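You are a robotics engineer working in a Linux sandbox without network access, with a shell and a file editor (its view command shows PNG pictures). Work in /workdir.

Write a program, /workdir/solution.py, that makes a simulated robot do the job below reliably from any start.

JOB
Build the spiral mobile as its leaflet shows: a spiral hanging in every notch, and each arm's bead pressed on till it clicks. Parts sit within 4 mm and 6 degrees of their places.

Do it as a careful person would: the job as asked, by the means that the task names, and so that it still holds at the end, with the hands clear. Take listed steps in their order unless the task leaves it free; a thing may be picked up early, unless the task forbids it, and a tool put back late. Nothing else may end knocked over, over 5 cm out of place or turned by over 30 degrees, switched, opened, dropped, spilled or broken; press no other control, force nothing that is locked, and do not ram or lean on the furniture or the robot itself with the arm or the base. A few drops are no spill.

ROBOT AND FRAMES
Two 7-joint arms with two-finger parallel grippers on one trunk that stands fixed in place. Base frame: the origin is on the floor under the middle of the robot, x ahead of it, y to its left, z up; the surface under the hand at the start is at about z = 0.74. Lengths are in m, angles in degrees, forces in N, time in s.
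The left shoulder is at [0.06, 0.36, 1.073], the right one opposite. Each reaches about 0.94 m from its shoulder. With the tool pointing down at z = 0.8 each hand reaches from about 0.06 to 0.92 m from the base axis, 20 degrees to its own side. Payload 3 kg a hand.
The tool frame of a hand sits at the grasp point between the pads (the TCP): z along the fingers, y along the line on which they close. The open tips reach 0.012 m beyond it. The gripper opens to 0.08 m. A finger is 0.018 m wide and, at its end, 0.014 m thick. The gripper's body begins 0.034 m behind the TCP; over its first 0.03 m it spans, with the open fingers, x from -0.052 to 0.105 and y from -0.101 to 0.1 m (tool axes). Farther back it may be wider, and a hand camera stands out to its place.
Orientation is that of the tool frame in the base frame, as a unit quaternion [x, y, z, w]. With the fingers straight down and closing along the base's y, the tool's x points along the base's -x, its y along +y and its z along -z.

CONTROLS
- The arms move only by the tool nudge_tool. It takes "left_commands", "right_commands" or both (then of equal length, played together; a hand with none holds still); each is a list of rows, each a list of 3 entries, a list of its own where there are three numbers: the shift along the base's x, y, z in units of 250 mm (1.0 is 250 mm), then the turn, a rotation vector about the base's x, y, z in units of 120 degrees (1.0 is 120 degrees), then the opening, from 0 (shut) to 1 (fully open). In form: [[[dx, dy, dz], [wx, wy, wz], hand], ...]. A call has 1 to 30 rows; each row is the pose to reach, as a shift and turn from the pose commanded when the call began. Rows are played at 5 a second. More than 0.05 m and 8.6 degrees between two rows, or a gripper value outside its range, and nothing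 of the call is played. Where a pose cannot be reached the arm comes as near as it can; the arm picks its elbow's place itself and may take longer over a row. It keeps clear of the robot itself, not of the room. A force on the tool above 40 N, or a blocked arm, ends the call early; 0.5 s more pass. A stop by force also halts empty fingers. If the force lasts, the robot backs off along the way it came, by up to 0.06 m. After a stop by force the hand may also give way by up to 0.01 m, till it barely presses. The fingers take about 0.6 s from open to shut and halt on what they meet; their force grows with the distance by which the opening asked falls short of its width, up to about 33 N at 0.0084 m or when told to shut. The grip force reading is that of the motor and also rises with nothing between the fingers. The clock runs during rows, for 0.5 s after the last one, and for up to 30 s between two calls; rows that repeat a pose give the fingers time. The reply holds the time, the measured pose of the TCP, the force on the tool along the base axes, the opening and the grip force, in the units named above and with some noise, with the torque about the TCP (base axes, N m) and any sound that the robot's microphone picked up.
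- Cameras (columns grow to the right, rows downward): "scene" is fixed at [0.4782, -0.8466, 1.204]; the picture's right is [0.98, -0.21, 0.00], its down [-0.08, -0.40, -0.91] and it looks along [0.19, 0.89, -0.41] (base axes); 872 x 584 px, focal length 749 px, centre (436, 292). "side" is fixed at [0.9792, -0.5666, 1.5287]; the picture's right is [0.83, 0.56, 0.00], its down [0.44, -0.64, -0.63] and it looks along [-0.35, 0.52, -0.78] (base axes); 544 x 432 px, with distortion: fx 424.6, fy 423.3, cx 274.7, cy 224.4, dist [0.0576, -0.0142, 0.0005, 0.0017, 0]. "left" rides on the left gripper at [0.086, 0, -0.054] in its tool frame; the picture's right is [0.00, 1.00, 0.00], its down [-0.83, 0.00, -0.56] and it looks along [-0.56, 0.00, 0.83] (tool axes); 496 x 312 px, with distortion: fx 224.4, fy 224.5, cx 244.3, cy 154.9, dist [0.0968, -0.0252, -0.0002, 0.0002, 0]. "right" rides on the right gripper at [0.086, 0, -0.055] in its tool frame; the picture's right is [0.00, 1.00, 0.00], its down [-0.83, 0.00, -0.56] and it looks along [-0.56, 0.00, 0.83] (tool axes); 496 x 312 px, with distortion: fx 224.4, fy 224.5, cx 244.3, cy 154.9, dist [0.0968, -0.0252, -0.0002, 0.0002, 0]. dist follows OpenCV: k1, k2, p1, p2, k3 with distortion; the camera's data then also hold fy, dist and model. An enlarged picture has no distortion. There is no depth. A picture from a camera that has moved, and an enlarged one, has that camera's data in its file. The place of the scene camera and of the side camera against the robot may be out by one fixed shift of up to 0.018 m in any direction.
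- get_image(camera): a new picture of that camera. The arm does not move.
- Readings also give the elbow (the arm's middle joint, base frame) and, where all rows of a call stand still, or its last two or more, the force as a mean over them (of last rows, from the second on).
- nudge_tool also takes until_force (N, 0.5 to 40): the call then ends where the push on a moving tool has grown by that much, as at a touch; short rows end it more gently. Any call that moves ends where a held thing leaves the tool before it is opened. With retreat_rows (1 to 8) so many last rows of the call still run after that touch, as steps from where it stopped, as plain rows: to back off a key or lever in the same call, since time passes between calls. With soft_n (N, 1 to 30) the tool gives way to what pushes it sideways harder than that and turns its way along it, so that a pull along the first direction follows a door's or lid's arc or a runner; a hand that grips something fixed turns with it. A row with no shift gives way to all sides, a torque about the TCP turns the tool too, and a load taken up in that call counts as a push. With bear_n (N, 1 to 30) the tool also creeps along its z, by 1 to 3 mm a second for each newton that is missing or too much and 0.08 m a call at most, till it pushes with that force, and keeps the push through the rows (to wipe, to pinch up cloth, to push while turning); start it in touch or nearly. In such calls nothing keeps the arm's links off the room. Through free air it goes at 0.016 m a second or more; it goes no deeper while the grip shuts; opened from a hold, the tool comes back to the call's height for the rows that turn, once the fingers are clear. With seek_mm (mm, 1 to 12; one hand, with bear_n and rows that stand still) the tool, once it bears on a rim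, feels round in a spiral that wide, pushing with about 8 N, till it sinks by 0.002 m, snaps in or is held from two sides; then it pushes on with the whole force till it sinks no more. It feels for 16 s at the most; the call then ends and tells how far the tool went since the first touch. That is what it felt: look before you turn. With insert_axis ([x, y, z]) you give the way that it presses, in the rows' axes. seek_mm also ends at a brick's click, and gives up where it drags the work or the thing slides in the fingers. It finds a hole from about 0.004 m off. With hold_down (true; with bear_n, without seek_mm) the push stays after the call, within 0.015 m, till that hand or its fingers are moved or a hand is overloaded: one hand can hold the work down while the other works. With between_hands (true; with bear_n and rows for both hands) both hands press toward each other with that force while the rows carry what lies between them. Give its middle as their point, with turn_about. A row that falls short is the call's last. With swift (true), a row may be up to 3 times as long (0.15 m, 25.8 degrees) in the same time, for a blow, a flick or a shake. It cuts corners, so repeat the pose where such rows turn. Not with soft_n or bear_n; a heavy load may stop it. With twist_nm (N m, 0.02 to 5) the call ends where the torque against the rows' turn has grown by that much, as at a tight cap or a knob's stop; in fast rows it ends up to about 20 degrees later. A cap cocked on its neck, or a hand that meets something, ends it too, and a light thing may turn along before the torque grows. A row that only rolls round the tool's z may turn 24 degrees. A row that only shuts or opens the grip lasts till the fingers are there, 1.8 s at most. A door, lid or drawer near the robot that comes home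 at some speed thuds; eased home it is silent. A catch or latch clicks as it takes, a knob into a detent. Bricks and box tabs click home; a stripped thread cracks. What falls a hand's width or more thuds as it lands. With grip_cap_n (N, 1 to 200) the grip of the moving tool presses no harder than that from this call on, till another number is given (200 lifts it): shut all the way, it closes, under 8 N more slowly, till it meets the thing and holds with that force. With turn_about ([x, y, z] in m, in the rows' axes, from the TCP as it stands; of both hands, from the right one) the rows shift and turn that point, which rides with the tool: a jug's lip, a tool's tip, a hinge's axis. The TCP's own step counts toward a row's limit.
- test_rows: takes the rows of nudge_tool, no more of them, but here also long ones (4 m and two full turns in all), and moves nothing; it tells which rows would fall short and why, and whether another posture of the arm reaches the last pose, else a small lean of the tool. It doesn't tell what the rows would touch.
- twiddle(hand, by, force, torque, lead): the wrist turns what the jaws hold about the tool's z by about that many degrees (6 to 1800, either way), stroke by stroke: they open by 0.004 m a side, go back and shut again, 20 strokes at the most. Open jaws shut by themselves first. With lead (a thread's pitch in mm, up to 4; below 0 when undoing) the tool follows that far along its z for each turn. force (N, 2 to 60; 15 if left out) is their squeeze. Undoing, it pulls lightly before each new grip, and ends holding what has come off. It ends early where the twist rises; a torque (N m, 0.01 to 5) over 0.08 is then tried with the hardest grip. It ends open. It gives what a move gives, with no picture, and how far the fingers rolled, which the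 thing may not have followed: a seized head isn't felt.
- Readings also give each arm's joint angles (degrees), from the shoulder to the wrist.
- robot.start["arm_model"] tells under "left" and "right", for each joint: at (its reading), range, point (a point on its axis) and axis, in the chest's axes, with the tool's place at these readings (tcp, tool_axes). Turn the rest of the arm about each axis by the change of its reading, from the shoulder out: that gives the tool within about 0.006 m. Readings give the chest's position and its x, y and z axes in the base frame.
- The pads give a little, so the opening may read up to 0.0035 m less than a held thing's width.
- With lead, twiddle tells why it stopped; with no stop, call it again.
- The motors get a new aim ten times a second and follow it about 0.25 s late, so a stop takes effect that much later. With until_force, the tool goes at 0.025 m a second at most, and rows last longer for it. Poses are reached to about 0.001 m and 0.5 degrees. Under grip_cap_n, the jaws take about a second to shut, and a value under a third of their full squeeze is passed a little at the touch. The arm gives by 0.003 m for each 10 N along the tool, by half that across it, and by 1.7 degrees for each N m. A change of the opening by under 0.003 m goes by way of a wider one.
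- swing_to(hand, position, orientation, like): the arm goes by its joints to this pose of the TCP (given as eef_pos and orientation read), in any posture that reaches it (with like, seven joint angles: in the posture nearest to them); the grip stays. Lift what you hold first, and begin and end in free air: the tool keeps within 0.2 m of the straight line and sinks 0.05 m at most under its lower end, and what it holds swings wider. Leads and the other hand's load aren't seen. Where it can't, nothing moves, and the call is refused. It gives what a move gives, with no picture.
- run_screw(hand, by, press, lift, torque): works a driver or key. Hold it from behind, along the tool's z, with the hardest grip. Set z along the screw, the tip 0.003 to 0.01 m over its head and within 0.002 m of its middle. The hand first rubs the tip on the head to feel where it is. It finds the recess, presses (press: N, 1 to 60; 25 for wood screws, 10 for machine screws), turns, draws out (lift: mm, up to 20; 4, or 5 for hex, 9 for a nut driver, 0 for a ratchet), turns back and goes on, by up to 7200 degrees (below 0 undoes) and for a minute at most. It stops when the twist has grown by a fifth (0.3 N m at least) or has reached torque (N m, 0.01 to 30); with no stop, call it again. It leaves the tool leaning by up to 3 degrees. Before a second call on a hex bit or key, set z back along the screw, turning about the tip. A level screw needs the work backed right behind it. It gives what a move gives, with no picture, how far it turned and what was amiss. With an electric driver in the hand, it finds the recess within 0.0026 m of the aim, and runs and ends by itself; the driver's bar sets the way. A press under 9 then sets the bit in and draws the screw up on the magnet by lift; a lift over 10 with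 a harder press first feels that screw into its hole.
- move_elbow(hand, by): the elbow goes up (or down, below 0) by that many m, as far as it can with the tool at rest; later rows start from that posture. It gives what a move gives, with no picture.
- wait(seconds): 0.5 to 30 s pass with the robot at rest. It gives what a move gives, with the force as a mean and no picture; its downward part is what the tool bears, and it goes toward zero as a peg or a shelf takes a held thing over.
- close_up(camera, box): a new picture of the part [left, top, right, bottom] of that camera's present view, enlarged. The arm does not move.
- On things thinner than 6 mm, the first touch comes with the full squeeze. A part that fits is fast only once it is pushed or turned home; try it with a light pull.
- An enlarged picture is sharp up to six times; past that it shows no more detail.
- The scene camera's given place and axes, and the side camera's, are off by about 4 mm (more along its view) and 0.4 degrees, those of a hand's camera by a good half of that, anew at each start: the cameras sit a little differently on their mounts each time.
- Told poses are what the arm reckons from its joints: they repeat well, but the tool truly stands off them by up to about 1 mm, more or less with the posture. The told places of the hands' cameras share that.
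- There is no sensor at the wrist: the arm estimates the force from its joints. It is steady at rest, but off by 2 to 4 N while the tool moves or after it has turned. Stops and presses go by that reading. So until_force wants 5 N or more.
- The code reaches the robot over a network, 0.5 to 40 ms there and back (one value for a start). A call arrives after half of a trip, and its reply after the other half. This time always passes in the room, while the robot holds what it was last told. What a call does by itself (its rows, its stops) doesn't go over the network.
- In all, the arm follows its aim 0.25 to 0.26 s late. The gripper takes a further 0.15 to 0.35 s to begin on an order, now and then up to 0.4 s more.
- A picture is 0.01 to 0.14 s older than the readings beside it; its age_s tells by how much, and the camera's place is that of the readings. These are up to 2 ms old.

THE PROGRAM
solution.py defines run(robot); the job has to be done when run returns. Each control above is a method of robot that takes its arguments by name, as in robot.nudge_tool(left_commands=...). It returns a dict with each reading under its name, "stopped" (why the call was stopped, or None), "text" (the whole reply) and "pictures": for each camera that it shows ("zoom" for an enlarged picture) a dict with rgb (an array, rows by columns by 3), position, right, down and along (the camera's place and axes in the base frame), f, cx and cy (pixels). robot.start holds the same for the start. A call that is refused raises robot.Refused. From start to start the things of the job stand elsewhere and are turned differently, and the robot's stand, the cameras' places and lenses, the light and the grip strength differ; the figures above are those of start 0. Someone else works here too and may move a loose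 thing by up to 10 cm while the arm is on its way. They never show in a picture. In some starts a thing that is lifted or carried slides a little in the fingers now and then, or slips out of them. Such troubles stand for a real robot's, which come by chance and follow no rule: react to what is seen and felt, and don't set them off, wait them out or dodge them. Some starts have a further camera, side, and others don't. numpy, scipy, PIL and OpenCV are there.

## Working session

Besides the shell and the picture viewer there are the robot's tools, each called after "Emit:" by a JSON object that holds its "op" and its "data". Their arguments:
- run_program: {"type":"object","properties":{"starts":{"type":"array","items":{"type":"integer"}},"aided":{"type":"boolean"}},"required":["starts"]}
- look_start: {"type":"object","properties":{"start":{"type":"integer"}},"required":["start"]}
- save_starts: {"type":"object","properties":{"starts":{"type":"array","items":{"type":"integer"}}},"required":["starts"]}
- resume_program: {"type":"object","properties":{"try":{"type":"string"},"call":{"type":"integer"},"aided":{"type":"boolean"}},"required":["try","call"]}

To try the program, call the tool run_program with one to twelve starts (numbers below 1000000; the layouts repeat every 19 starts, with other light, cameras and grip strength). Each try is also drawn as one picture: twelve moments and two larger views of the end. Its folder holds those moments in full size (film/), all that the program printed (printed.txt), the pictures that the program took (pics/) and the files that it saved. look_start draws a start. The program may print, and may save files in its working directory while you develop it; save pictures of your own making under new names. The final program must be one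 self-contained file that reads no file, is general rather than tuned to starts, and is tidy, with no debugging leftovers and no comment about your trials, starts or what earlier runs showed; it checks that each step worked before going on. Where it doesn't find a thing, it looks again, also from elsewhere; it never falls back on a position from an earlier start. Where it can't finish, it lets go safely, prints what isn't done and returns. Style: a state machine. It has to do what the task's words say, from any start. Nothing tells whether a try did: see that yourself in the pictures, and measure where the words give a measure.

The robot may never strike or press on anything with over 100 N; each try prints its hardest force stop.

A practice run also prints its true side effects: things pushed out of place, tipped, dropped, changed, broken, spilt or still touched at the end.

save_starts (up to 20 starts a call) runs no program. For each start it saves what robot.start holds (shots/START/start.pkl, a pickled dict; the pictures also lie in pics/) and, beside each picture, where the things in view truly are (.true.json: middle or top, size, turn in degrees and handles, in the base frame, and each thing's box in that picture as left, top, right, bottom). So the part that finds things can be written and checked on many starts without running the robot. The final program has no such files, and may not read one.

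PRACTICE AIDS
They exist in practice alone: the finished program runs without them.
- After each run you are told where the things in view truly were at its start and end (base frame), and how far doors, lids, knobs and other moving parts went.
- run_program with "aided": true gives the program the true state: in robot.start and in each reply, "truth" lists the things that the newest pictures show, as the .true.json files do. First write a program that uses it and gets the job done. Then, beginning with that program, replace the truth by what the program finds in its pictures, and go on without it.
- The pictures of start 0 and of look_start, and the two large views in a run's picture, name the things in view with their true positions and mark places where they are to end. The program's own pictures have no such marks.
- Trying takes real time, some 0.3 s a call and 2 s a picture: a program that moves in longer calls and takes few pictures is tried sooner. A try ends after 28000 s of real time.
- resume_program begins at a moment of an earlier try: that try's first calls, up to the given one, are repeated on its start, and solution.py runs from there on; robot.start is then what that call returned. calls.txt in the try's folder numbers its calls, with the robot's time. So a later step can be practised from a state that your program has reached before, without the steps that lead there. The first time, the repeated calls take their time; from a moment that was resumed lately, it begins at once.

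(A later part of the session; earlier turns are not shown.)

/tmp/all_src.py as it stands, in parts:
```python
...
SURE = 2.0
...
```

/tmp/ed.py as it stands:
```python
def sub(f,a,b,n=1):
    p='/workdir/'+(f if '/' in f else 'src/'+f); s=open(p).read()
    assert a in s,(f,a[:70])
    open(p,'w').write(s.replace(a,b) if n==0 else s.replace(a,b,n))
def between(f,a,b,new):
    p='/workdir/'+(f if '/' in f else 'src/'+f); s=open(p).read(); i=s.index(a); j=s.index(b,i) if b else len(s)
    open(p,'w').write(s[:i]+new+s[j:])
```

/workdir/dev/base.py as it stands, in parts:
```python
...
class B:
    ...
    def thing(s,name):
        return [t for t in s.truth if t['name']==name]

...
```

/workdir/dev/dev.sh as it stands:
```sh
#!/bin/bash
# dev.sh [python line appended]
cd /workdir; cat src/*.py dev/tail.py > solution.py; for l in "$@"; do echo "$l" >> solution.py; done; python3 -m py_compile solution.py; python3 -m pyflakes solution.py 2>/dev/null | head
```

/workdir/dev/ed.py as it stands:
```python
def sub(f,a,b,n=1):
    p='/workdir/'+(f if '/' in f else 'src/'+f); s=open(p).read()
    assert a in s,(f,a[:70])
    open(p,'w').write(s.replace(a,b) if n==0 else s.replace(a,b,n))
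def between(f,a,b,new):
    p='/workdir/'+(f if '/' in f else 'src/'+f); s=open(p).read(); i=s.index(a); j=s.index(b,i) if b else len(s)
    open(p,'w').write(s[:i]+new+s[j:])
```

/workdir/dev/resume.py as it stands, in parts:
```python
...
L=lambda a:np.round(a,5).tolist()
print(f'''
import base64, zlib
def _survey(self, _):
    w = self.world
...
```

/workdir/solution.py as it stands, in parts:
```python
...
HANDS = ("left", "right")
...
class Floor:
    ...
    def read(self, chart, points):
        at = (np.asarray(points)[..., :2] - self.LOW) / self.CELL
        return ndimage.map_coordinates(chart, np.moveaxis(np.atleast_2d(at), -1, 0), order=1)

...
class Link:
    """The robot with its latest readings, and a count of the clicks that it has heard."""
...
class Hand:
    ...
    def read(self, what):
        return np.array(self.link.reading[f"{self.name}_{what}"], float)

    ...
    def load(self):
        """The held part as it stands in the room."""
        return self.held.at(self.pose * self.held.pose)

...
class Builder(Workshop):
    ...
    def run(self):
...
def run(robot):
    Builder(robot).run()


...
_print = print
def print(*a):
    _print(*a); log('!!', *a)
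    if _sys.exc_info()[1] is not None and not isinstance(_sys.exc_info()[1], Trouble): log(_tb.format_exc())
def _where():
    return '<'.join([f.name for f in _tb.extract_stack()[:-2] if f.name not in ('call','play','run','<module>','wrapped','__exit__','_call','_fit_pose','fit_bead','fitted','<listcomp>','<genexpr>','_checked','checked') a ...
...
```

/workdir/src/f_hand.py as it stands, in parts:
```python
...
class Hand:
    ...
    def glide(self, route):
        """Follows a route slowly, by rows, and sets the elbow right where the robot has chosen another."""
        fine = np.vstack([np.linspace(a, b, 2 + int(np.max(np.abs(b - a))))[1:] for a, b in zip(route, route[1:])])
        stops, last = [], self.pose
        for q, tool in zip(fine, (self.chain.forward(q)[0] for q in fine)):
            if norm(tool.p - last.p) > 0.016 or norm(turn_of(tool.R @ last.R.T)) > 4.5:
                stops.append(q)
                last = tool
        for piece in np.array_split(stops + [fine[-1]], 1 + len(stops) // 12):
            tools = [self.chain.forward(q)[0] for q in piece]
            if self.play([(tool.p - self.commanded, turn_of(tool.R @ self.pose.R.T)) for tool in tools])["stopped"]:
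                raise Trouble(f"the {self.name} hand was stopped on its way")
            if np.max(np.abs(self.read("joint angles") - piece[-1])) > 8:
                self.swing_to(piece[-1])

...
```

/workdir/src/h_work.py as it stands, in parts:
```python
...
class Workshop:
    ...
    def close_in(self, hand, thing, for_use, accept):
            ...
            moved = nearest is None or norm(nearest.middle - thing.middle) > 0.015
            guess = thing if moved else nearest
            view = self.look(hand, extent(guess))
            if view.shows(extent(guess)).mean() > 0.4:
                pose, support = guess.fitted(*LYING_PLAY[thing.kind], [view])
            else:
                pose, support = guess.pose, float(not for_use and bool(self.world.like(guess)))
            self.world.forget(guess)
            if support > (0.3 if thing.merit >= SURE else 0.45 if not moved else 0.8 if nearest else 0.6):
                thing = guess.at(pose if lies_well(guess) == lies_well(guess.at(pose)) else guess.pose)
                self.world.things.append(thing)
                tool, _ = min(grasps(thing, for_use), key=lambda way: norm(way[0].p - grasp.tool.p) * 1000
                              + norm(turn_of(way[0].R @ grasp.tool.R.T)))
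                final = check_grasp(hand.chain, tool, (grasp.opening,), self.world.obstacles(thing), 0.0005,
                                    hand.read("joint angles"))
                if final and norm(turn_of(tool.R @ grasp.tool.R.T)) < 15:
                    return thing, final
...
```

Emit:
{"op": "resume_program", "data": {"try": "043_start92", "call": 558}}

```text
start 92: the program ran to its end; ended at 885 s after 0 calls; force stops 0; side effects: none; picture: runs/044_start92/film.png
truly, at the start (base frame, m): mobile foot middle [0.815, -0.007, 0.755], turned 162.0 degrees; mobile post middle [0.81, -0.147, 0.749], turned -81.0 degrees; mobile hub middle [0.65, -0.259, 0.762], turned -22.0 degrees; mobile arm middle [0.87, -0.222, 0.76], turned -106.0 degrees; mobile spiral middle [0.634, 0.047, 0.754], turned -87.0 degrees; mobile spiral middle [0.817, 0.299, 0.754], turned -81.0 degrees; mobile arm middle [0.86, -0.256, 0.76], turned -106.0 degrees; mobile spiral middle [0.793, 0.234, 0.754], turned -89.0 degrees; mobile spiral middle [0.62, 0.195, 0.754], turned -86.0 degrees; mobile arm middle [0.85, -0.291, 0.76], turned -106.0 degrees; mobile spiral middle [0.613, 0.296, 0.754], turned -95.0 degrees; mobile spiral middle [0.831, 0.171, 0.754], turned -92.0 degrees; mobile arm middle [0.84, -0.325, 0.76], turned -106.0 degrees; mobile spiral middle [0.825, 0.405, 0.754], turned -100.0 degrees; mobile spiral middle [0.643, 0.391, 0.754], turned -61.0 degrees; end bead middle [0.661, -0.127, 0.749], turned -110.0 degrees
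truly, at the end (base frame, m): mobile foot middle [0.718, -0.039, 0.755], turned -92.0 degrees; mobile post middle [0.718, -0.039, 0.835], turned -90.0 degrees; mobile hub middle [0.718, -0.039, 0.926], turned 90.0 degrees; mobile arm middle [0.787, -0.039, 0.931], turned 89.0 degrees; mobile spiral middle [0.775, -0.039, 0.866], turned 90.0 degrees; mobile spiral middle [0.817, 0.299, 0.754], turned -81.0 degrees; mobile arm middle [0.719, -0.11, 0.931], turned 0.0 degrees; mobile spiral middle [0.719, -0.098, 0.866], turned 1.0 degrees; mobile spiral middle [0.62, 0.195, 0.754], turned -86.0 degrees; mobile arm middle [0.649, -0.039, 0.932], turned -91.0 degrees; mobile spiral middle [0.567, -0.099, 0.814], turned -90.0 degrees; mobile spiral middle [0.831, 0.171, 0.754], turned -92.0 degrees; mobile arm middle [0.718, 0.03, 0.932], turned 179.0 degrees; mobile spiral middle [0.825, 0.405, 0.754], turned -100.0 degrees; mobile spiral middle [0.643, 0.391, 0.754], turned -61.0 degrees; end bead middle [0.6, -0.181, 0.749], turned -65.0 degrees
 line 2961, in run
    Builder(robot).run()
    ~~~~~~~^^^^^^^
  File "solution.py", line 2406, in __init__
    super().__init__(robot)
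    ~~~~~~~~~~~~~~~~^^^^^^^
  File "solution.py", line 1844, in __init__
    self.left, self.right = self.hands = [Hand(link, name, self.world.last_seen) for name in HANDS]
                                          ~~~~^^^^^^^^^^^^^^^^^^^^^^^^^^^^^^^^^^
  File "solution.py", line 1323, in __init__
    self.link, self.name, self.lens = link, name, start["pictures"][name]
                                                  ~~~~~~~~~~~~~~~~~^^^^^^
KeyError: 'left'
```

```bash
cd /workdir && python3 - <<'E'
exec(open('dev/ed.py').read())
sub('dev/resume.py',"print(f'''\nimport base64, zlib\n","""S=pickle.load(open(f"/workdir/shots/{int(sys.argv[1].split('start')[1])%19}/start.pkl",'rb'))
import json
print(f'''
import base64, zlib
_init0 = Link.__init__
def _init(self, robot):
    _init0(self, robot); s = self.reading = dict(robot.start)
    s["pictures"] = {{h: robot.get_image(camera=h)["pictures"][h] for h in HANDS}}
    s.setdefault("arm_model", {json.dumps(S['arm_model'],default=lambda a:np.asarray(a).tolist())})
Link.__init__ = _init
""")
E
dev/dev.sh; python3 dev/resume.py 043_start92 'm.foot = flat([0.7186, -0.0395, m.foot.p[2]]); m.post = m.seat_of_post(); m.settle(flat([0.7186, -0.0395, 0.9257], 0)); m.arms |= {0, 1, 2, 3}; m.spirals |= {(0, "inner"), (3, "inner")}; w.last_seen["orange spiral"] = np.array([0.55, -0.085, 0.9])' >> solution.py; python3 -m py_compile solution.py
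```

```text
(no output)
```

Emit:
{"op": "resume_program", "data": {"try": "043_start92", "call": 558}}

```text
start 92: the program ran to its end; ended at 885 s after 2 calls; force stops 0; side effects: none; picture: runs/045_start92/film.png
truly, at the start (base frame, m): mobile foot middle [0.815, -0.007, 0.755], turned 162.0 degrees; mobile post middle [0.81, -0.147, 0.749], turned -81.0 degrees; mobile hub middle [0.65, -0.259, 0.762], turned -22.0 degrees; mobile arm middle [0.87, -0.222, 0.76], turned -106.0 degrees; mobile spiral middle [0.634, 0.047, 0.754], turned -87.0 degrees; mobile spiral middle [0.817, 0.299, 0.754], turned -81.0 degrees; mobile arm middle [0.86, -0.256, 0.76], turned -106.0 degrees; mobile spiral middle [0.793, 0.234, 0.754], turned -89.0 degrees; mobile spiral middle [0.62, 0.195, 0.754], turned -86.0 degrees; mobile arm middle [0.85, -0.291, 0.76], turned -106.0 degrees; mobile spiral middle [0.613, 0.296, 0.754], turned -95.0 degrees; mobile spiral middle [0.831, 0.171, 0.754], turned -92.0 degrees; mobile arm middle [0.84, -0.325, 0.76], turned -106.0 degrees; mobile spiral middle [0.825, 0.405, 0.754], turned -100.0 degrees; mobile spiral middle [0.643, 0.391, 0.754], turned -61.0 degrees; end bead middle [0.661, -0.127, 0.749], turned -110.0 degrees
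truly, at the end (base frame, m): mobile foot middle [0.718, -0.039, 0.755], turned -92.0 degrees; mobile post middle [0.718, -0.039, 0.835], turned -90.0 degrees; mobile hub middle [0.718, -0.039, 0.926], turned 90.0 degrees; mobile arm middle [0.787, -0.039, 0.931], turned 89.0 degrees; mobile spiral middle [0.775, -0.039, 0.866], turned 90.0 degrees; mobile spiral middle [0.817, 0.299, 0.754], turned -81.0 degrees; mobile arm middle [0.719, -0.11, 0.931], turned 0.0 degrees; mobile spiral middle [0.719, -0.098, 0.866], turned 1.0 degrees; mobile spiral middle [0.62, 0.195, 0.754], turned -86.0 degrees; mobile arm middle [0.649, -0.039, 0.932], turned -91.0 degrees; mobile spiral middle [0.567, -0.099, 0.814], turned -90.0 degrees; mobile spiral middle [0.831, 0.171, 0.754], turned -92.0 degrees; mobile arm middle [0.718, 0.03, 0.932], turned 179.0 degrees; mobile spiral middle [0.825, 0.405, 0.754], turned -100.0 degrees; mobile spiral middle [0.643, 0.391, 0.754], turned -61.0 degrees; end bead middle [0.6, -0.181, 0.749], turned -65.0 degrees
                                                                                                                                                                                                                                                                                                                                                                                                                                                                                                                                                   ^^^^^
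NameError: name 'false' is not defined. Did you mean: 'False'?
```

```bash
cd /workdir && python3 - <<'E'
exec(open('dev/ed.py').read())
sub('dev/resume.py',"""{json.dumps(S['arm_model'],default=lambda a:np.asarray(a).tolist())})""","""{json.loads(json.dumps(S['arm_model'],default=lambda a:np.asarray(a).tolist()))!r})""")
E
dev/dev.sh; python3 dev/resume.py 043_start92 'm.foot = flat([0.7186, -0.0395, m.foot.p[2]]); m.post = m.seat_of_post(); m.settle(flat([0.7186, -0.0395, 0.9257], 0)); m.arms |= {0, 1, 2, 3}; m.spirals |= {(0, "inner"), (3, "inner")}; w.last_seen["orange spiral"] = np.array([0.55, -0.085, 0.9])' >> solution.py; cat > dev/dry.py <<'E'
import pickle,os,sys
os.makedirs('/tmp/dry',exist_ok=True); os.chdir('/tmp/dry'); open('log.txt','w')
exec(compile(open('/workdir/solution.py').read(),'solution.py','exec'))
S=pickle.load(open('/workdir/shots/16/start.pkl','rb'))
class R:
    start={k:v for k,v in S.items() if k not in('pictures','arm_model')} if len(sys.argv)>1 else S
    class Refused(Exception): pass
    def get_image(s,camera): return dict(S)
    def __getattr__(s,n): _print('first move:',n,_where()); raise SystemExit
run(R())
E
python3 dev/dry.py r
```

```text
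first move: nudge_tool grip<_survey
```

Emit:
{"op": "resume_program", "data": {"try": "043_start92", "call": 558}}

```text
start 92: the program ran to its end; ended at 1872 s after 665 calls; force stops 0; side effects: none; picture: runs/046_start92/film.png
truly, at the start (base frame, m): mobile foot middle [0.815, -0.007, 0.755], turned 162.0 degrees; mobile post middle [0.81, -0.147, 0.749], turned -81.0 degrees; mobile hub middle [0.65, -0.259, 0.762], turned -22.0 degrees; mobile arm middle [0.87, -0.222, 0.76], turned -106.0 degrees; mobile spiral middle [0.634, 0.047, 0.754], turned -87.0 degrees; mobile spiral middle [0.817, 0.299, 0.754], turned -81.0 degrees; mobile arm middle [0.86, -0.256, 0.76], turned -106.0 degrees; mobile spiral middle [0.793, 0.234, 0.754], turned -89.0 degrees; mobile spiral middle [0.62, 0.195, 0.754], turned -86.0 degrees; mobile arm middle [0.85, -0.291, 0.76], turned -106.0 degrees; mobile spiral middle [0.613, 0.296, 0.754], turned -95.0 degrees; mobile spiral middle [0.831, 0.171, 0.754], turned -92.0 degrees; mobile arm middle [0.84, -0.325, 0.76], turned -106.0 degrees; mobile spiral middle [0.825, 0.405, 0.754], turned -100.0 degrees; mobile spiral middle [0.643, 0.391, 0.754], turned -61.0 degrees; end bead middle [0.661, -0.127, 0.749], turned -110.0 degrees
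truly, at the end (base frame, m): mobile foot middle [0.719, -0.04, 0.755], turned 179.0 degrees; mobile post middle [0.719, -0.04, 0.835], turned 179.0 degrees; mobile hub middle [0.719, -0.04, 0.926], turned 0.0 degrees; mobile arm middle [0.721, -0.109, 0.931], turned 1.0 degrees; mobile spiral middle [0.721, -0.098, 0.866], turned 2.0 degrees; mobile spiral middle [0.722, -0.139, 0.864], turned 2.0 degrees; mobile arm middle [0.651, -0.041, 0.931], turned -89.0 degrees; mobile spiral middle [0.661, -0.041, 0.866], turned -89.0 degrees; mobile spiral middle [0.819, -0.039, 0.864], turned 90.0 degrees; mobile arm middle [0.718, 0.029, 0.931], turned -179.0 degrees; mobile spiral middle [0.718, 0.018, 0.866], turned -179.0 degrees; mobile spiral middle [0.717, 0.058, 0.864], turned -178.0 degrees; mobile arm middle [0.788, -0.04, 0.931], turned 89.0 degrees; mobile spiral middle [0.776, -0.04, 0.866], turned 90.0 degrees; mobile spiral middle [0.621, -0.042, 0.864], turned -89.0 degrees; end bead middle [0.723, -0.169, 0.928], turned -2.0 degrees
The mobile is built.
```

```bash
cd /workdir; L=runs/046_start92/log.txt; grep -n "^!!\|EXAM\|^== relay\|^== roll\|^== drag" $L | cut -c1-140; grep "skim" $L | cut -c1-175 | head -40; cat dev/sum.sh
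```

```text
44:   EXAM 1 orange spiral views=3: [ 0.562 -0.097  0.813] yaw=-0 askew=84 roll=-0
46:== roll ['orange spiral'] real=43
47:== relay ['orange spiral'] real=43
78:   EXAM 3 orange spiral views=3: [0.601 0.119 0.752] yaw=-0 askew=1 roll=1
704:!! The mobile is built.
[409] t=1499 nudge l glide<skim<travel<travel p=[0.5501, -0.0801, 0.8002] F=[-2.2, -2.0, -0.1] o=0.0189 q=[67, 51, -20, 88, -26, 60, -101]  
[410] t=1501 swing l swing_to<glide<skim<travel p=[0.5505, -0.0806, 0.7998] F=[-1.5, -2.2, -1.2] o=0.0189 q=[52, 50, -1, 86, -42, 66, -93]  
[411] t=1503 nudge l glide<skim<travel<travel p=[0.5494, 0.0021, 0.8254] F=[-2.5, -2.9, -1.9] o=0.0189 q=[73, 44, -21, 114, -87, 66, -40]  
[412] t=1504 swing l swing_to<glide<skim<travel p=[0.5502, 0.0021, 0.8253] F=[-2.3, -1.7, -2.6] o=0.0189 q=[59, 42, -6, 114, -94, 75, -39]  
[413] t=1507 nudge l glide<skim<travel<travel p=[0.5773, 0.1021, 0.8298] F=[-0.6, -1.6, -3.8] o=0.0189 q=[57, 37, -17, 134, -136, 75, 0]  
[422] t=1521 nudge l glide<skim<travel<travel p=[0.5434, 0.021, 0.919] F=[-1.7, -0.5, -2.7] o=0.0189 q=[61, 24, -13, 135, -128, 73, -13]  
[475] t=1598 nudge l glide<skim<travel<travel p=[0.5605, -0.1235, 0.8046] F=[-1.2, -2.2, -0.8] o=0.0181 q=[72, 60, -24, 76, -30, 67, -93]  
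[476] t=1599 swing l swing_to<glide<skim<travel p=[0.5596, -0.1232, 0.8042] F=[-2.4, -2.4, -0.9] o=0.0181 q=[56, 58, -2, 74, -49, 75, -86]  
[477] t=1602 nudge l glide<skim<travel<travel p=[0.5576, -0.0085, 0.8206] F=[-1.7, -2.3, -1.9] o=0.0181 q=[70, 47, -18, 108, -82, 68, -44]  
[478] t=1603 swing l swing_to<glide<skim<travel p=[0.5585, -0.0074, 0.8213] F=[-1.8, -2.6, -1.7] o=0.0181 q=[59, 45, -6, 108, -89, 75, -44]  
[479] t=1606 nudge l glide<skim<travel<travel p=[0.5768, 0.1014, 0.8297] F=[-1.0, -1.9, -2.8] o=0.0181 q=[59, 38, -19, 133, -135, 75, 1]  
[488] t=1621 nudge l glide<skim<travel<travel p=[0.542, 0.0197, 0.9186] F=[-0.9, -0.9, -1.8] o=0.0181 q=[64, 24, -14, 134, -126, 72, -14]  
[542] t=1703 nudge l glide<skim<travel<travel p=[0.5769, -0.1214, 0.8145] F=[-0.2, -2.6, -0.4] o=0.0187 q=[67, 61, -21, 70, -27, 71, -117]  
[543] t=1704 swing l swing_to<glide<skim<travel p=[0.5767, -0.1211, 0.8141] F=[-1.2, -2.9, -1.9] o=0.0187 q=[53, 59, 1, 69, -47, 77, -110]  
[544] t=1707 nudge l glide<skim<travel<travel p=[0.549, -0.031, 0.8316] F=[-0.6, -2.4, -2.6] o=0.0187 q=[72, 47, -18, 110, -90, 71, -42]  
[545] t=1708 swing l swing_to<glide<skim<travel p=[0.5499, -0.0299, 0.832] F=[-1.2, -2.1, -2.3] o=0.0187 q=[60, 45, -5, 110, -97, 79, -42]  
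[546] t=1711 nudge l glide<skim<travel<travel p=[0.577, 0.1023, 0.8302] F=[-0.1, -0.9, -2.6] o=0.0187 q=[56, 37, -16, 134, -136, 76, 0]  
[554] t=1725 nudge l glide<skim<travel<travel p=[0.5421, 0.0197, 0.9185] F=[-0.3, -1.3, -2.7] o=0.0187 q=[61, 24, -12, 135, -127, 73, -14]  
[605] t=1798 nudge l glide<skim<travel<travel p=[0.6116, 0.2223, 0.7947] F=[0.3, -0.5, 0.0] o=0.0179 q=[5, 34, 17, 117, -64, 51, -103]  
[606] t=1800 nudge l glide<skim<travel<travel p=[0.5774, 0.1605, 0.8285] F=[-1.4, -1.6, -1.0] o=0.0179 q=[27, 32, 11, 128, -103, 72, -49]  
[607] t=1802 swing l swing_to<glide<skim<travel p=[0.5774, 0.1603, 0.8283] F=[-1.7, -2.0, -1.2] o=0.0179 q=[36, 32, 1, 128, -100, 67, -49]  
[608] t=1804 nudge l glide<skim<travel<travel p=[0.5767, 0.1019, 0.83] F=[-0.1, -0.1, -1.9] o=0.0179 q=[42, 36, -3, 134, -140, 82, -5]  
[609] t=1805 swing l swing_to<glide<skim<travel p=[0.5774, 0.1016, 0.8303] F=[-0.6, 0.4, -2.2] o=0.0179 q=[56, 37, -15, 134, -136, 76, -1]  
[632] t=1838 nudge l glide<skim<travel<travel p=[0.5419, 0.02, 0.9187] F=[-0.8, 0.1, -2.5] o=0.0179 q=[60, 24, -11, 135, -127, 73, -15]  
#!/bin/bash
# sum.sh RUN : short digest of each start's log
for d in /workdir/runs/$1_start*; do echo "--- $(basename $d) $(grep 'end real' $d/log.txt) | $(grep ' place' $d/log.txt | head -1| cut -c1-70)"; grep "^!!\|Traceback\|Error" $d/log.txt | cut -c1-150 | uniq -c; echo "    rings: $(grep 'ring off' $d/log.txt | awk '{printf "%s ",$3}') relays: $(grep -c '== relay' $d/log.txt) seeks: $(grep -c ' seek<' $d/log.txt)"; done
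```

View /workdir/runs/046_start92/film.png

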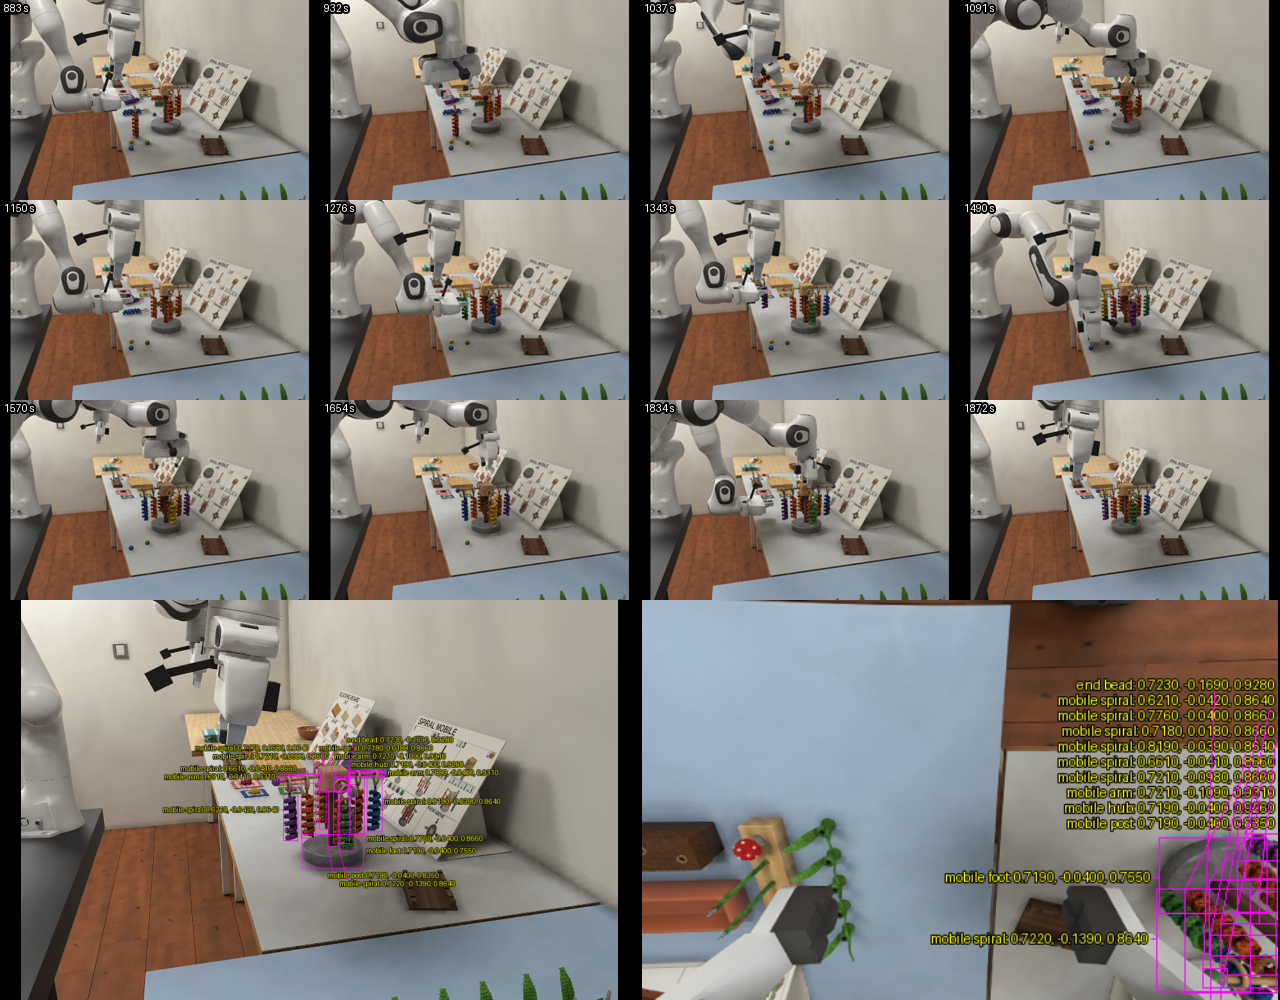

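```bash
cd /workdir && python3 - <<'E'
exec(open('dev/ed.py').read())
sub('src/f_hand.py',"1 + len(stops) // 12):","1 + len(stops) // (6 if self.skims else 12)):")
E
show(){ L=runs/043_start$1/log.txt; n=$(grep -n "^!! .*$2" $L | sed -n ${4:-1}p | cut -d: -f1); echo "--- $1 $2"; sed -n "$((n-$3)),$((n-1))p" $L | grep -v "trouble in" | sed 's/q=\[[^]]*\]//; s/nudge //; s/t=[0-9]* //' | cut -c1-190; }; show 92 "missed the hub" 12; show 92 "doesn't go home" 14; show 86 "doesn't go home" 11; show 86 "above the hub" 10
```

```text
--- 92 missed the hub
== take ['right', 'hub', True] real=173
[102] swing r swing_to<swing<cross_to<travel p=[0.6444, -0.1573, 0.9548] F=[1.5, -1.8, -0.3] o=0.08   
[103] swing r swing_to<swing<cross_to<travel p=[0.6492, -0.2598, 0.8811] F=[1.7, 3.3, 1.3] o=0.08   
   fit 6 close_in<take<fetch<set_hub sup=0.94 p=[ 0.6498 -0.2583  0.762 ] yaw=-21.8 d=[0.1 0.1 0. ] r=[ 0.   0.  -0.3] 
[106] r grip<take<fetch<set_hub p=[0.6491, -0.2597, 0.8812] F=[1.7, 2.7, 1.4] o=0.08   
[107] r step<go<take<fetch p=[0.649, -0.2584, 0.831] F=[2.3, 3.2, 0.6] o=0.08   
[108] r step<go<take<fetch p=[0.6499, -0.2583, 0.7715] F=[-1.6, -1.3, 1.6] o=0.08   
[109] r grip<take<fetch<set_hub p=[0.65, -0.2583, 0.7714] F=[-1.7, -0.1, 0.6] o=0.0   
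[110] r grip<leaving<take<fetch p=[0.65, -0.2583, 0.7714] F=[-1.5, -0.6, 0.9] o=0.0782   
[111] r step<go<leaving<take p=[0.6494, -0.2587, 0.8207] F=[0.9, 0.0, 0.1] o=0.0782   
--- 92 doesn't go home
[144] r glide<cross_to<travel<travel p=[0.7282, -0.1208, 1.0164] F=[-0.1, -1.0, -2.1] o=0.0558   
[145] r glide<cross_to<travel<travel p=[0.7199, -0.0382, 1.0145] F=[-0.4, -1.2, -2.9] o=0.0558   
[146] r step<go<travel<travel p=[0.7198, -0.0383, 0.9949] F=[0.1, 0.1, 0.8] o=0.0558   
[147] r step<go<set_hub p=[0.7561, -0.0783, 0.9843] F=[-1.7, 1.0, -0.2] o=0.0558   
[149] r step<go<set_hub p=[0.7701, -0.0199, 0.9847] F=[-0.2, 0.6, 0.1] o=0.0558   
   fit 10 set_hub sup=0.99 p=[ 0.7187 -0.0387  0.8346] yaw=-18.3 d=[-0.7 -1.8 -0.4] r=[-0.5 -0.  -4.5] 
[151] r step<go<set_hub p=[0.7201, -0.0378, 0.9846] F=[1.1, 1.1, -0.9] o=0.0558   
   fit 11 inspect<set_hub sup=0.79 p=[ 0.7192 -0.0372  0.9766] yaw=76.7 d=[ 0.8 -0.1 -0.5] r=[-0.5 -1.5 -0.5] 
[153] r step<go<lower_home<set_hub p=[0.7202, -0.0385, 0.9613] F=[0.3, 1.6, -0.1] o=0.0558   
[154] r step<lower_home<set_hub p=[0.7212, -0.0381, 0.9532] F=[-1.8, -1.1, 1.7] o=0.0558  stopped in row 7 (right hand): the force on the tool changed by as much as was asked; the  
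[155] r seek<lower_home<set_hub p=[0.7213, -0.039, 0.953] F=[-0.2, -1.6, 7.9] o=0.0558   ['the right tool went since the first touch: [0.0005, -0.0005, -0.0001]']
[156] r step<go<leaving<set_hub p=[0.7203, -0.0401, 1.0084] F=[-2.6, -0.4, -0.4] o=0.0558   
[157] r step<go<leaving<set_hub p=[0.7193, -0.0392, 1.0143] F=[-1.1, -1.1, -0.7] o=0.0558   
--- 86 doesn't go home
[71] r glide<cross_to<travel<travel p=[0.7833, -0.1086, 0.8904] F=[-0.6, 1.9, -0.2] o=0.0177   
[72] r glide<cross_to<travel<travel p=[0.7865, -0.0768, 0.8923] F=[1.0, 0.3, 1.1] o=0.0177   
[73] swing r swing_to<glide<cross_to<travel p=[0.7866, -0.0764, 0.8918] F=[1.2, 1.2, 1.0] o=0.0177   
[74] r glide<cross_to<travel<travel p=[0.7888, -0.049, 0.8949] F=[1.8, 1.2, 3.0] o=0.0177   
[75] swing r swing_to<glide<cross_to<travel p=[0.7889, -0.049, 0.8948] F=[2.5, 1.1, 1.4] o=0.0177   
   fit 5 inspect<set_post sup=0.97 p=[ 0.7957 -0.0498  0.8942] yaw=-5.6 d=[ 0.6 -0.2  0.6] r=[-0.  0.  0.] 
[77] r step<go<lower_home<set_post p=[0.7882, -0.0491, 0.8737] F=[1.8, 1.1, 2.5] o=0.0177   
[78] r step<lower_home<set_post p=[0.7885, -0.0496, 0.8586] F=[-0.7, 0.9, 1.2] o=0.0177  stopped in row 9 (right hand): the force on the tool changed by as much as was asked; the  
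[79] r seek<lower_home<set_post p=[0.7862, -0.0518, 0.856] F=[0.9, 1.5, 6.1] o=0.0177   ['the right tool went since the first touch: [-0.0023, -0.0023, -0.0025]']
[80] r step<set_post p=[0.786, -0.0537, 0.9013] F=[-0.2, 0.7, -2.0] o=0.0177   
--- 86 above the hub
== take ['right', 'hub', True] real=157
[98] swing r swing_to<swing<cross_to<travel p=[0.6585, -0.1973, 0.955] F=[-1.7, 0.5, -0.4] o=0.0796   
[99] swing r swing_to<swing<cross_to<travel p=[0.6599, -0.3214, 0.8812] F=[-1.9, -0.6, -0.3] o=0.0796   
   fit 7 close_in<take<fetch<set_hub sup=0.95 p=[ 0.6574 -0.322   0.762 ] yaw=19.9 d=[0.3 0.4 0. ] r=[0.  0.  0.1] 
[102] r grip<take<fetch<set_hub p=[0.6599, -0.3216, 0.8813] F=[-1.9, -0.4, -0.3] o=0.0796   
[103] r step<go<take<fetch p=[0.6582, -0.3223, 0.8307] F=[-1.3, 0.4, 0.1] o=0.0796   
[104] r step<go<take<fetch p=[0.6581, -0.3221, 0.7962] F=[-0.7, 0.4, 0.0] o=0.0796  stopped in row 3 (right hand): the force on the tool changed by as much as was asked; the  
[105] r step<go<leaving<take p=[0.6564, -0.3217, 0.8207] F=[-0.9, 0.1, -0.5] o=0.0796   
```

```bash
cd /workdir && show(){ L=runs/043_start$1/log.txt; n=$(grep -n "^!! .*$2" $L | sed -n ${4:-1}p | cut -d: -f1); echo "--- $1 $2"; sed -n "$((n-$3)),$((n+${5:--1}))p" $L | grep -v "trouble in" | sed 's/q=\[[^]]*\]//; s/nudge //; s/t=[0-9]* //' | cut -c1-170; }; show 85 "go into the hub" 16; show 85 "caught" 12; show 87 "isn't where" 5 1; show 87 "isn't where" 5 2;  grep -n "EXAM" runs/043_start8[2567]/log.txt | cut -c1-140
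```

```text
--- 85 go into the hub
[207] r step<go<fit_arm p=[0.6919, -0.167, 1.007] F=[1.9, -2.4, -4.1] o=0.0068   
   fit 22 fit_hub<fit_arm sup=0.89 p=[ 0.6481 -0.0664  0.9258] yaw=-90.7 d=[ 0.2 -0.2 -0. ] r=[-0.2  0.8  0.1] 
[209] r step<go<fit_arm p=[0.6468, -0.1656, 1.0066] F=[1.7, -1.3, -4.0] o=0.0068   
   fit 23 inspect<fit_arm sup=0.19 p=[ 0.6461 -0.2131  1.0044] yaw=89.1 d=[-3.6  0.3  0.5] r=[ 0.  -2.7  0.1] 
   fit 24 inspect<fit_arm sup=0.49 p=[ 0.6466 -0.2151  1.0114] yaw=89.9 d=[-3.4 -0.3 -6.7] r=[-0.5  2.4 -0.5] 
[211] r step<go<insert_arm<fit_arm p=[0.6476, -0.1745, 0.9402] F=[2.2, -2.8, -3.9] o=0.0068   
[212] r step<go<insert_arm<fit_arm p=[0.6466, -0.1699, 0.9311] F=[1.8, -2.6, -3.3] o=0.0068   
[213] swing l swing_to<swing<cross_to<travel p=[0.5303, 0.2716, 1.0997] F=[0.0, 0.0, -1.1] o=0.0801   
[214] swing l swing_to<swing<cross_to<travel p=[0.4918, 0.0473, 1.1133] F=[0.9, -1.3, -1.1] o=0.0801   
   fit 25 fit_hub<watch_hub<insert_arm<fit_arm sup=0.83 p=[ 0.6492 -0.0661  0.9258] yaw=-90.6 d=[-0.3  1.   0. ] r=[ 1.  -1.   0.1] 
[216] r step<go<insert_arm<fit_arm p=[0.6473, -0.1601, 0.9303] F=[-0.2, -1.6, 1.3] o=0.0068   
   fit 26 fit_hub<watch_hub<pushed<insert_arm sup=0.77 p=[ 0.6489 -0.0588  0.9258] yaw=-88.9 d=[-7.6  0.7 -0. ] r=[ 0.9 -2.5  1.8] 
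[218] r wiggle<insert_arm<fit_arm p=[0.6477, -0.1601, 0.9299] F=[-0.1, -2.0, -0.1] o=0.0068   
   fit 27 fit_hub<watch_hub<pushed<insert_arm sup=0.78 p=[ 0.649  -0.0588  0.9258] yaw=-88.9 d=[-7.6  0.7 -0. ] r=[ 0.9 -2.7  1.8] 
[220] r step<go<insert_arm<fit_arm p=[0.6464, -0.1903, 0.9301] F=[-0.7, -0.8, 0.3] o=0.0068   
--- 85 caught
   fit 117 inspect<come_to_arm<hang<hang_inner sup=0.83 p=[ 0.4719 -0.0075  0.964 ] yaw=106.1 d=[ 0.2 -0.1  0.1] r=[ 0.2 -0.1 -0.1] 
[732] l step<go<view_arm<come_to_arm p=[0.4736, -0.128, 0.9186] F=[0.2, 1.5, -3.4] o=0.0273   
   fit 118 view_arm<come_to_arm<hang<hang_inner sup=0.94 p=[ 0.5159 -0.0709  0.929 ] yaw=2.6 d=[-1.8 -3.6  0.2] r=[-0.  -0.   1.9] 
[734] l step<go<come_to_arm<hang p=[0.4532, -0.0687, 0.9194] F=[0.9, -1.0, -0.5] o=0.0273   
   fit 119 inspect<come_to_arm<hang<hang_inner sup=0.90 p=[ 0.4534 -0.069   0.9644] yaw=-86.1 d=[-0.1  0.   0.1] r=[ 0.3 -0.3  0. ] 
== thread ['inner', (-0.035, -0.012)] real=898
[736] l step<go<thread<hang p=[0.4801, -0.0721, 0.8833] F=[1.0, 0.5, -2.1] o=0.0273   
[737] l step<go<thread<hang p=[0.504, -0.0711, 0.8835] F=[0.9, -0.3, -1.8] o=0.0273   
[738] l step<go<thread<hang p=[0.5524, -0.0694, 0.887] F=[-4.3, 2.3, 2.3] o=0.0271  stopped in row 7 (left hand): the force on the tool changed by as much as was asked; t
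[739] l step<go<leaving<thread p=[0.4663, -0.0731, 0.8764] F=[-0.2, -1.2, 0.4] o=0.0271   
--- 87 isn't where
[1014] swing r swing_to<swing<cross_to<travel p=[0.5319, -0.3123, 0.8649] F=[-1.7, 0.8, 0.1] o=0.0796   
   fit 146 close_in<take<relay<free sup=0.25 p=[ 0.5334 -0.3126  0.7468] yaw=120.0 d=[-1.5  1.   0. ] r=[0. 0. 0.] 
--- 87 isn't where
[1026] swing r swing_to<swing<cross_to<travel p=[0.5335, -0.3118, 0.8651] F=[-1.2, 0.0, 0.9] o=0.0796   
   fit 148 close_in<take<relay<free sup=0.27 p=[ 0.5334 -0.3119  0.7481] yaw=108.0 d=[-0.4  0.6  0. ] r=[0. 0. 0.] 
runs/043_start82/log.txt:402:   EXAM 65 orange spiral views=3: [0.728 0.339 0.754] yaw=1 askew=0 roll=0
runs/043_start85/log.txt:115:   EXAM 7 post views=3: [ 0.732 -0.137  0.752] yaw=176 askew=3
runs/043_start85/log.txt:140:   EXAM 10 post views=3: [ 0.732 -0.133  0.749] yaw=102 askew=0
runs/043_start85/log.txt:276:   EXAM 31 arm views=3: [ 0.665 -0.243  0.759] yaw=3 askew=0 | [ 0.665 -0.278  0.759] yaw=4 askew=0 | [ 0.667 -
runs/043_start85/log.txt:589:   EXAM 97 orange spiral views=3: 
runs/043_start85/log.txt:597:   EXAM 98 orange spiral views=3: [0.627 0.084 0.753] yaw=-25 askew=2 roll=-44
runs/043_start85/log.txt:621:   EXAM 99 orange spiral views=3: [0.621 0.071 0.755] yaw=-25 askew=1 roll=0
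runs/043_start85/log.txt:830:   EXAM 124 orange spiral views=3: [0.677 0.335 0.759] yaw=-5 askew=5 roll=-1
runs/043_start85/log.txt:907:   EXAM 133 orange spiral views=3: [0.499 0.08  0.754] yaw=-26 askew=0 roll=-0
runs/043_start85/log.txt:1410:   EXAM 190 green bead views=3: 
runs/043_start85/log.txt:1419:   EXAM 191 green bead views=3: [0.568 0.213 0.748] yaw=-180 askew=0
runs/043_start86/log.txt:132:   EXAM 8 hub views=3: [ 0.616 -0.271  0.761] yaw=19 askew=0
runs/043_start87/log.txt:432:   EXAM 70 orange spiral views=3: [0.715 0.28  0.753] yaw=-5 askew=1 roll=-1
runs/043_start87/log.txt:1087:   EXAM 145 purple bead views=3: [ 0.532 -0.312  0.748] yaw=120 askew=130
runs/043_start87/log.txt:1104:   EXAM 147 purple bead views=3: [ 0.533 -0.312  0.748] yaw=108 askew=125
runs/043_start87/log.txt:1121:   EXAM 149 purple bead views=3: [ 0.532 -0.313  0.75 ] yaw=114 askew=130
runs/043_start87/log.txt:1147:   EXAM 151 purple bead views=3: [ 0.506 -0.294  0.748] yaw=-180 askew=0
runs/043_start87/log.txt:1184:   EXAM 153 purple bead views=3: 
runs/043_start87/log.txt:1257:   EXAM 154 purple bead views=3: 
runs/043_start87/log.txt:1345:   EXAM 157 purple bead views=3: 
```

```bash
cd /workdir && python3 - <<'E'
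exec(open('dev/ed.py').read())
sub('src/h_work.py',"if support > (0.3 if thing.merit >= SURE","if support > (0.2 if thing.merit >= SURE")
E
T=250 C=230 dev/fk.sh 8 9 10 12 13 14 16 17 18 1:5 2:6 7:7 9:8 | sed 's/ t=[0-9]* carry=[0-9]*//'; python3 dev/lint.py | tail -2
```

```text
== 8 OK   P=[0.65 0.04] cpu=58 bead=[4.35 2.7  1.29] turns=13 relays=yeb,ors,grb,blb,pub,yes drops=
== 9 OK   P=[ 0.65 -0.07] cpu=37 bead=[4.   2.64 1.25] turns=12 relays=blb,pub,pop,pus,grb drops=
== 10 OK   P=[ 0.73 -0.06] cpu=28 bead=[3.48 2.2  1.24] turns=12 relays=yeb,pub,grb drops=
== 12 OK   P=[0.7 0. ] cpu=23 bead=[3.08 2.46 1.25] turns=12 relays= drops=
== 13 OK   P=[0.7 0. ] cpu=39 bead=[3.56 2.23 1.22] turns=13 relays=blb,grb,pub,ors,grs drops=
== 14 OK   P=[0.62 0.02] cpu=31 bead=[3.39 2.4  1.24] turns=14 relays=blb drops=
== 16 OK   P=[ 0.72 -0.04] cpu=26 bead=[3.51 2.47 1.25] turns=15 relays=ors,grb drops=
== 17 OK   P=[ 0.61 -0.06] cpu=36 bead=[3.61 2.42 1.25] turns=13 relays=grb drops=
== 18 OK   P=[0.68 0.03] cpu=27 bead=[3.71 2.24 1.26] turns=13 relays=yeb,blb,grb drops=
== 1:5 OK   P=[ 0.69 -0.13] cpu=34 bead=[4.37 2.51 1.29] turns=13 relays=STS,STS,STS,ors,yeb,blb,grb,grb,grb,grb drops=ors@[ 0.49 -0.18]a0 ors@[0.71 0.17]a0 ors@[0.78 0.32]a0 ors@[0.62 0.2 ]a0 grb@[0.55 0.01]a0 gr
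== 2:6 OK   P=[ 0.72 -0.04] cpu=49 bead=[4.45 2.26 1.24] turns=13 relays=grb,blb,huh,huh,ors,STS,ors,STS,yeb,yeb,yeb,yeb,yeb drops=huh@[ 0.64 -0.2 ]a90 huh@[ 0.59 -0.17]a90 ara@[ 0.7  -0.18]a0 ors@[0.54 0.27]a0 or
== 7:7 9x the arms in the hub: the arm can't be got at. | 1x Not done: the arms in the hub; the inner spirals; the outer spirals; the beads; standing the mobile upright.   P=[ 0.61 -0.01] cpu=29 bead=[0.25 0.   0. 
== 9:8 9x the inner spirals: the orange spiral can't be got at. | 1x Not done: the inner spirals; the outer spirals; the beads; standing the mobile upright.   P=[ 0.65 -0.07] cpu=39 bead=[0.39 0.   0.  ] turns=5 re
   ! limit 3 glide<cross_to<travel<travel
undefined []
2962 lines; >120: 1  >110: 141
```

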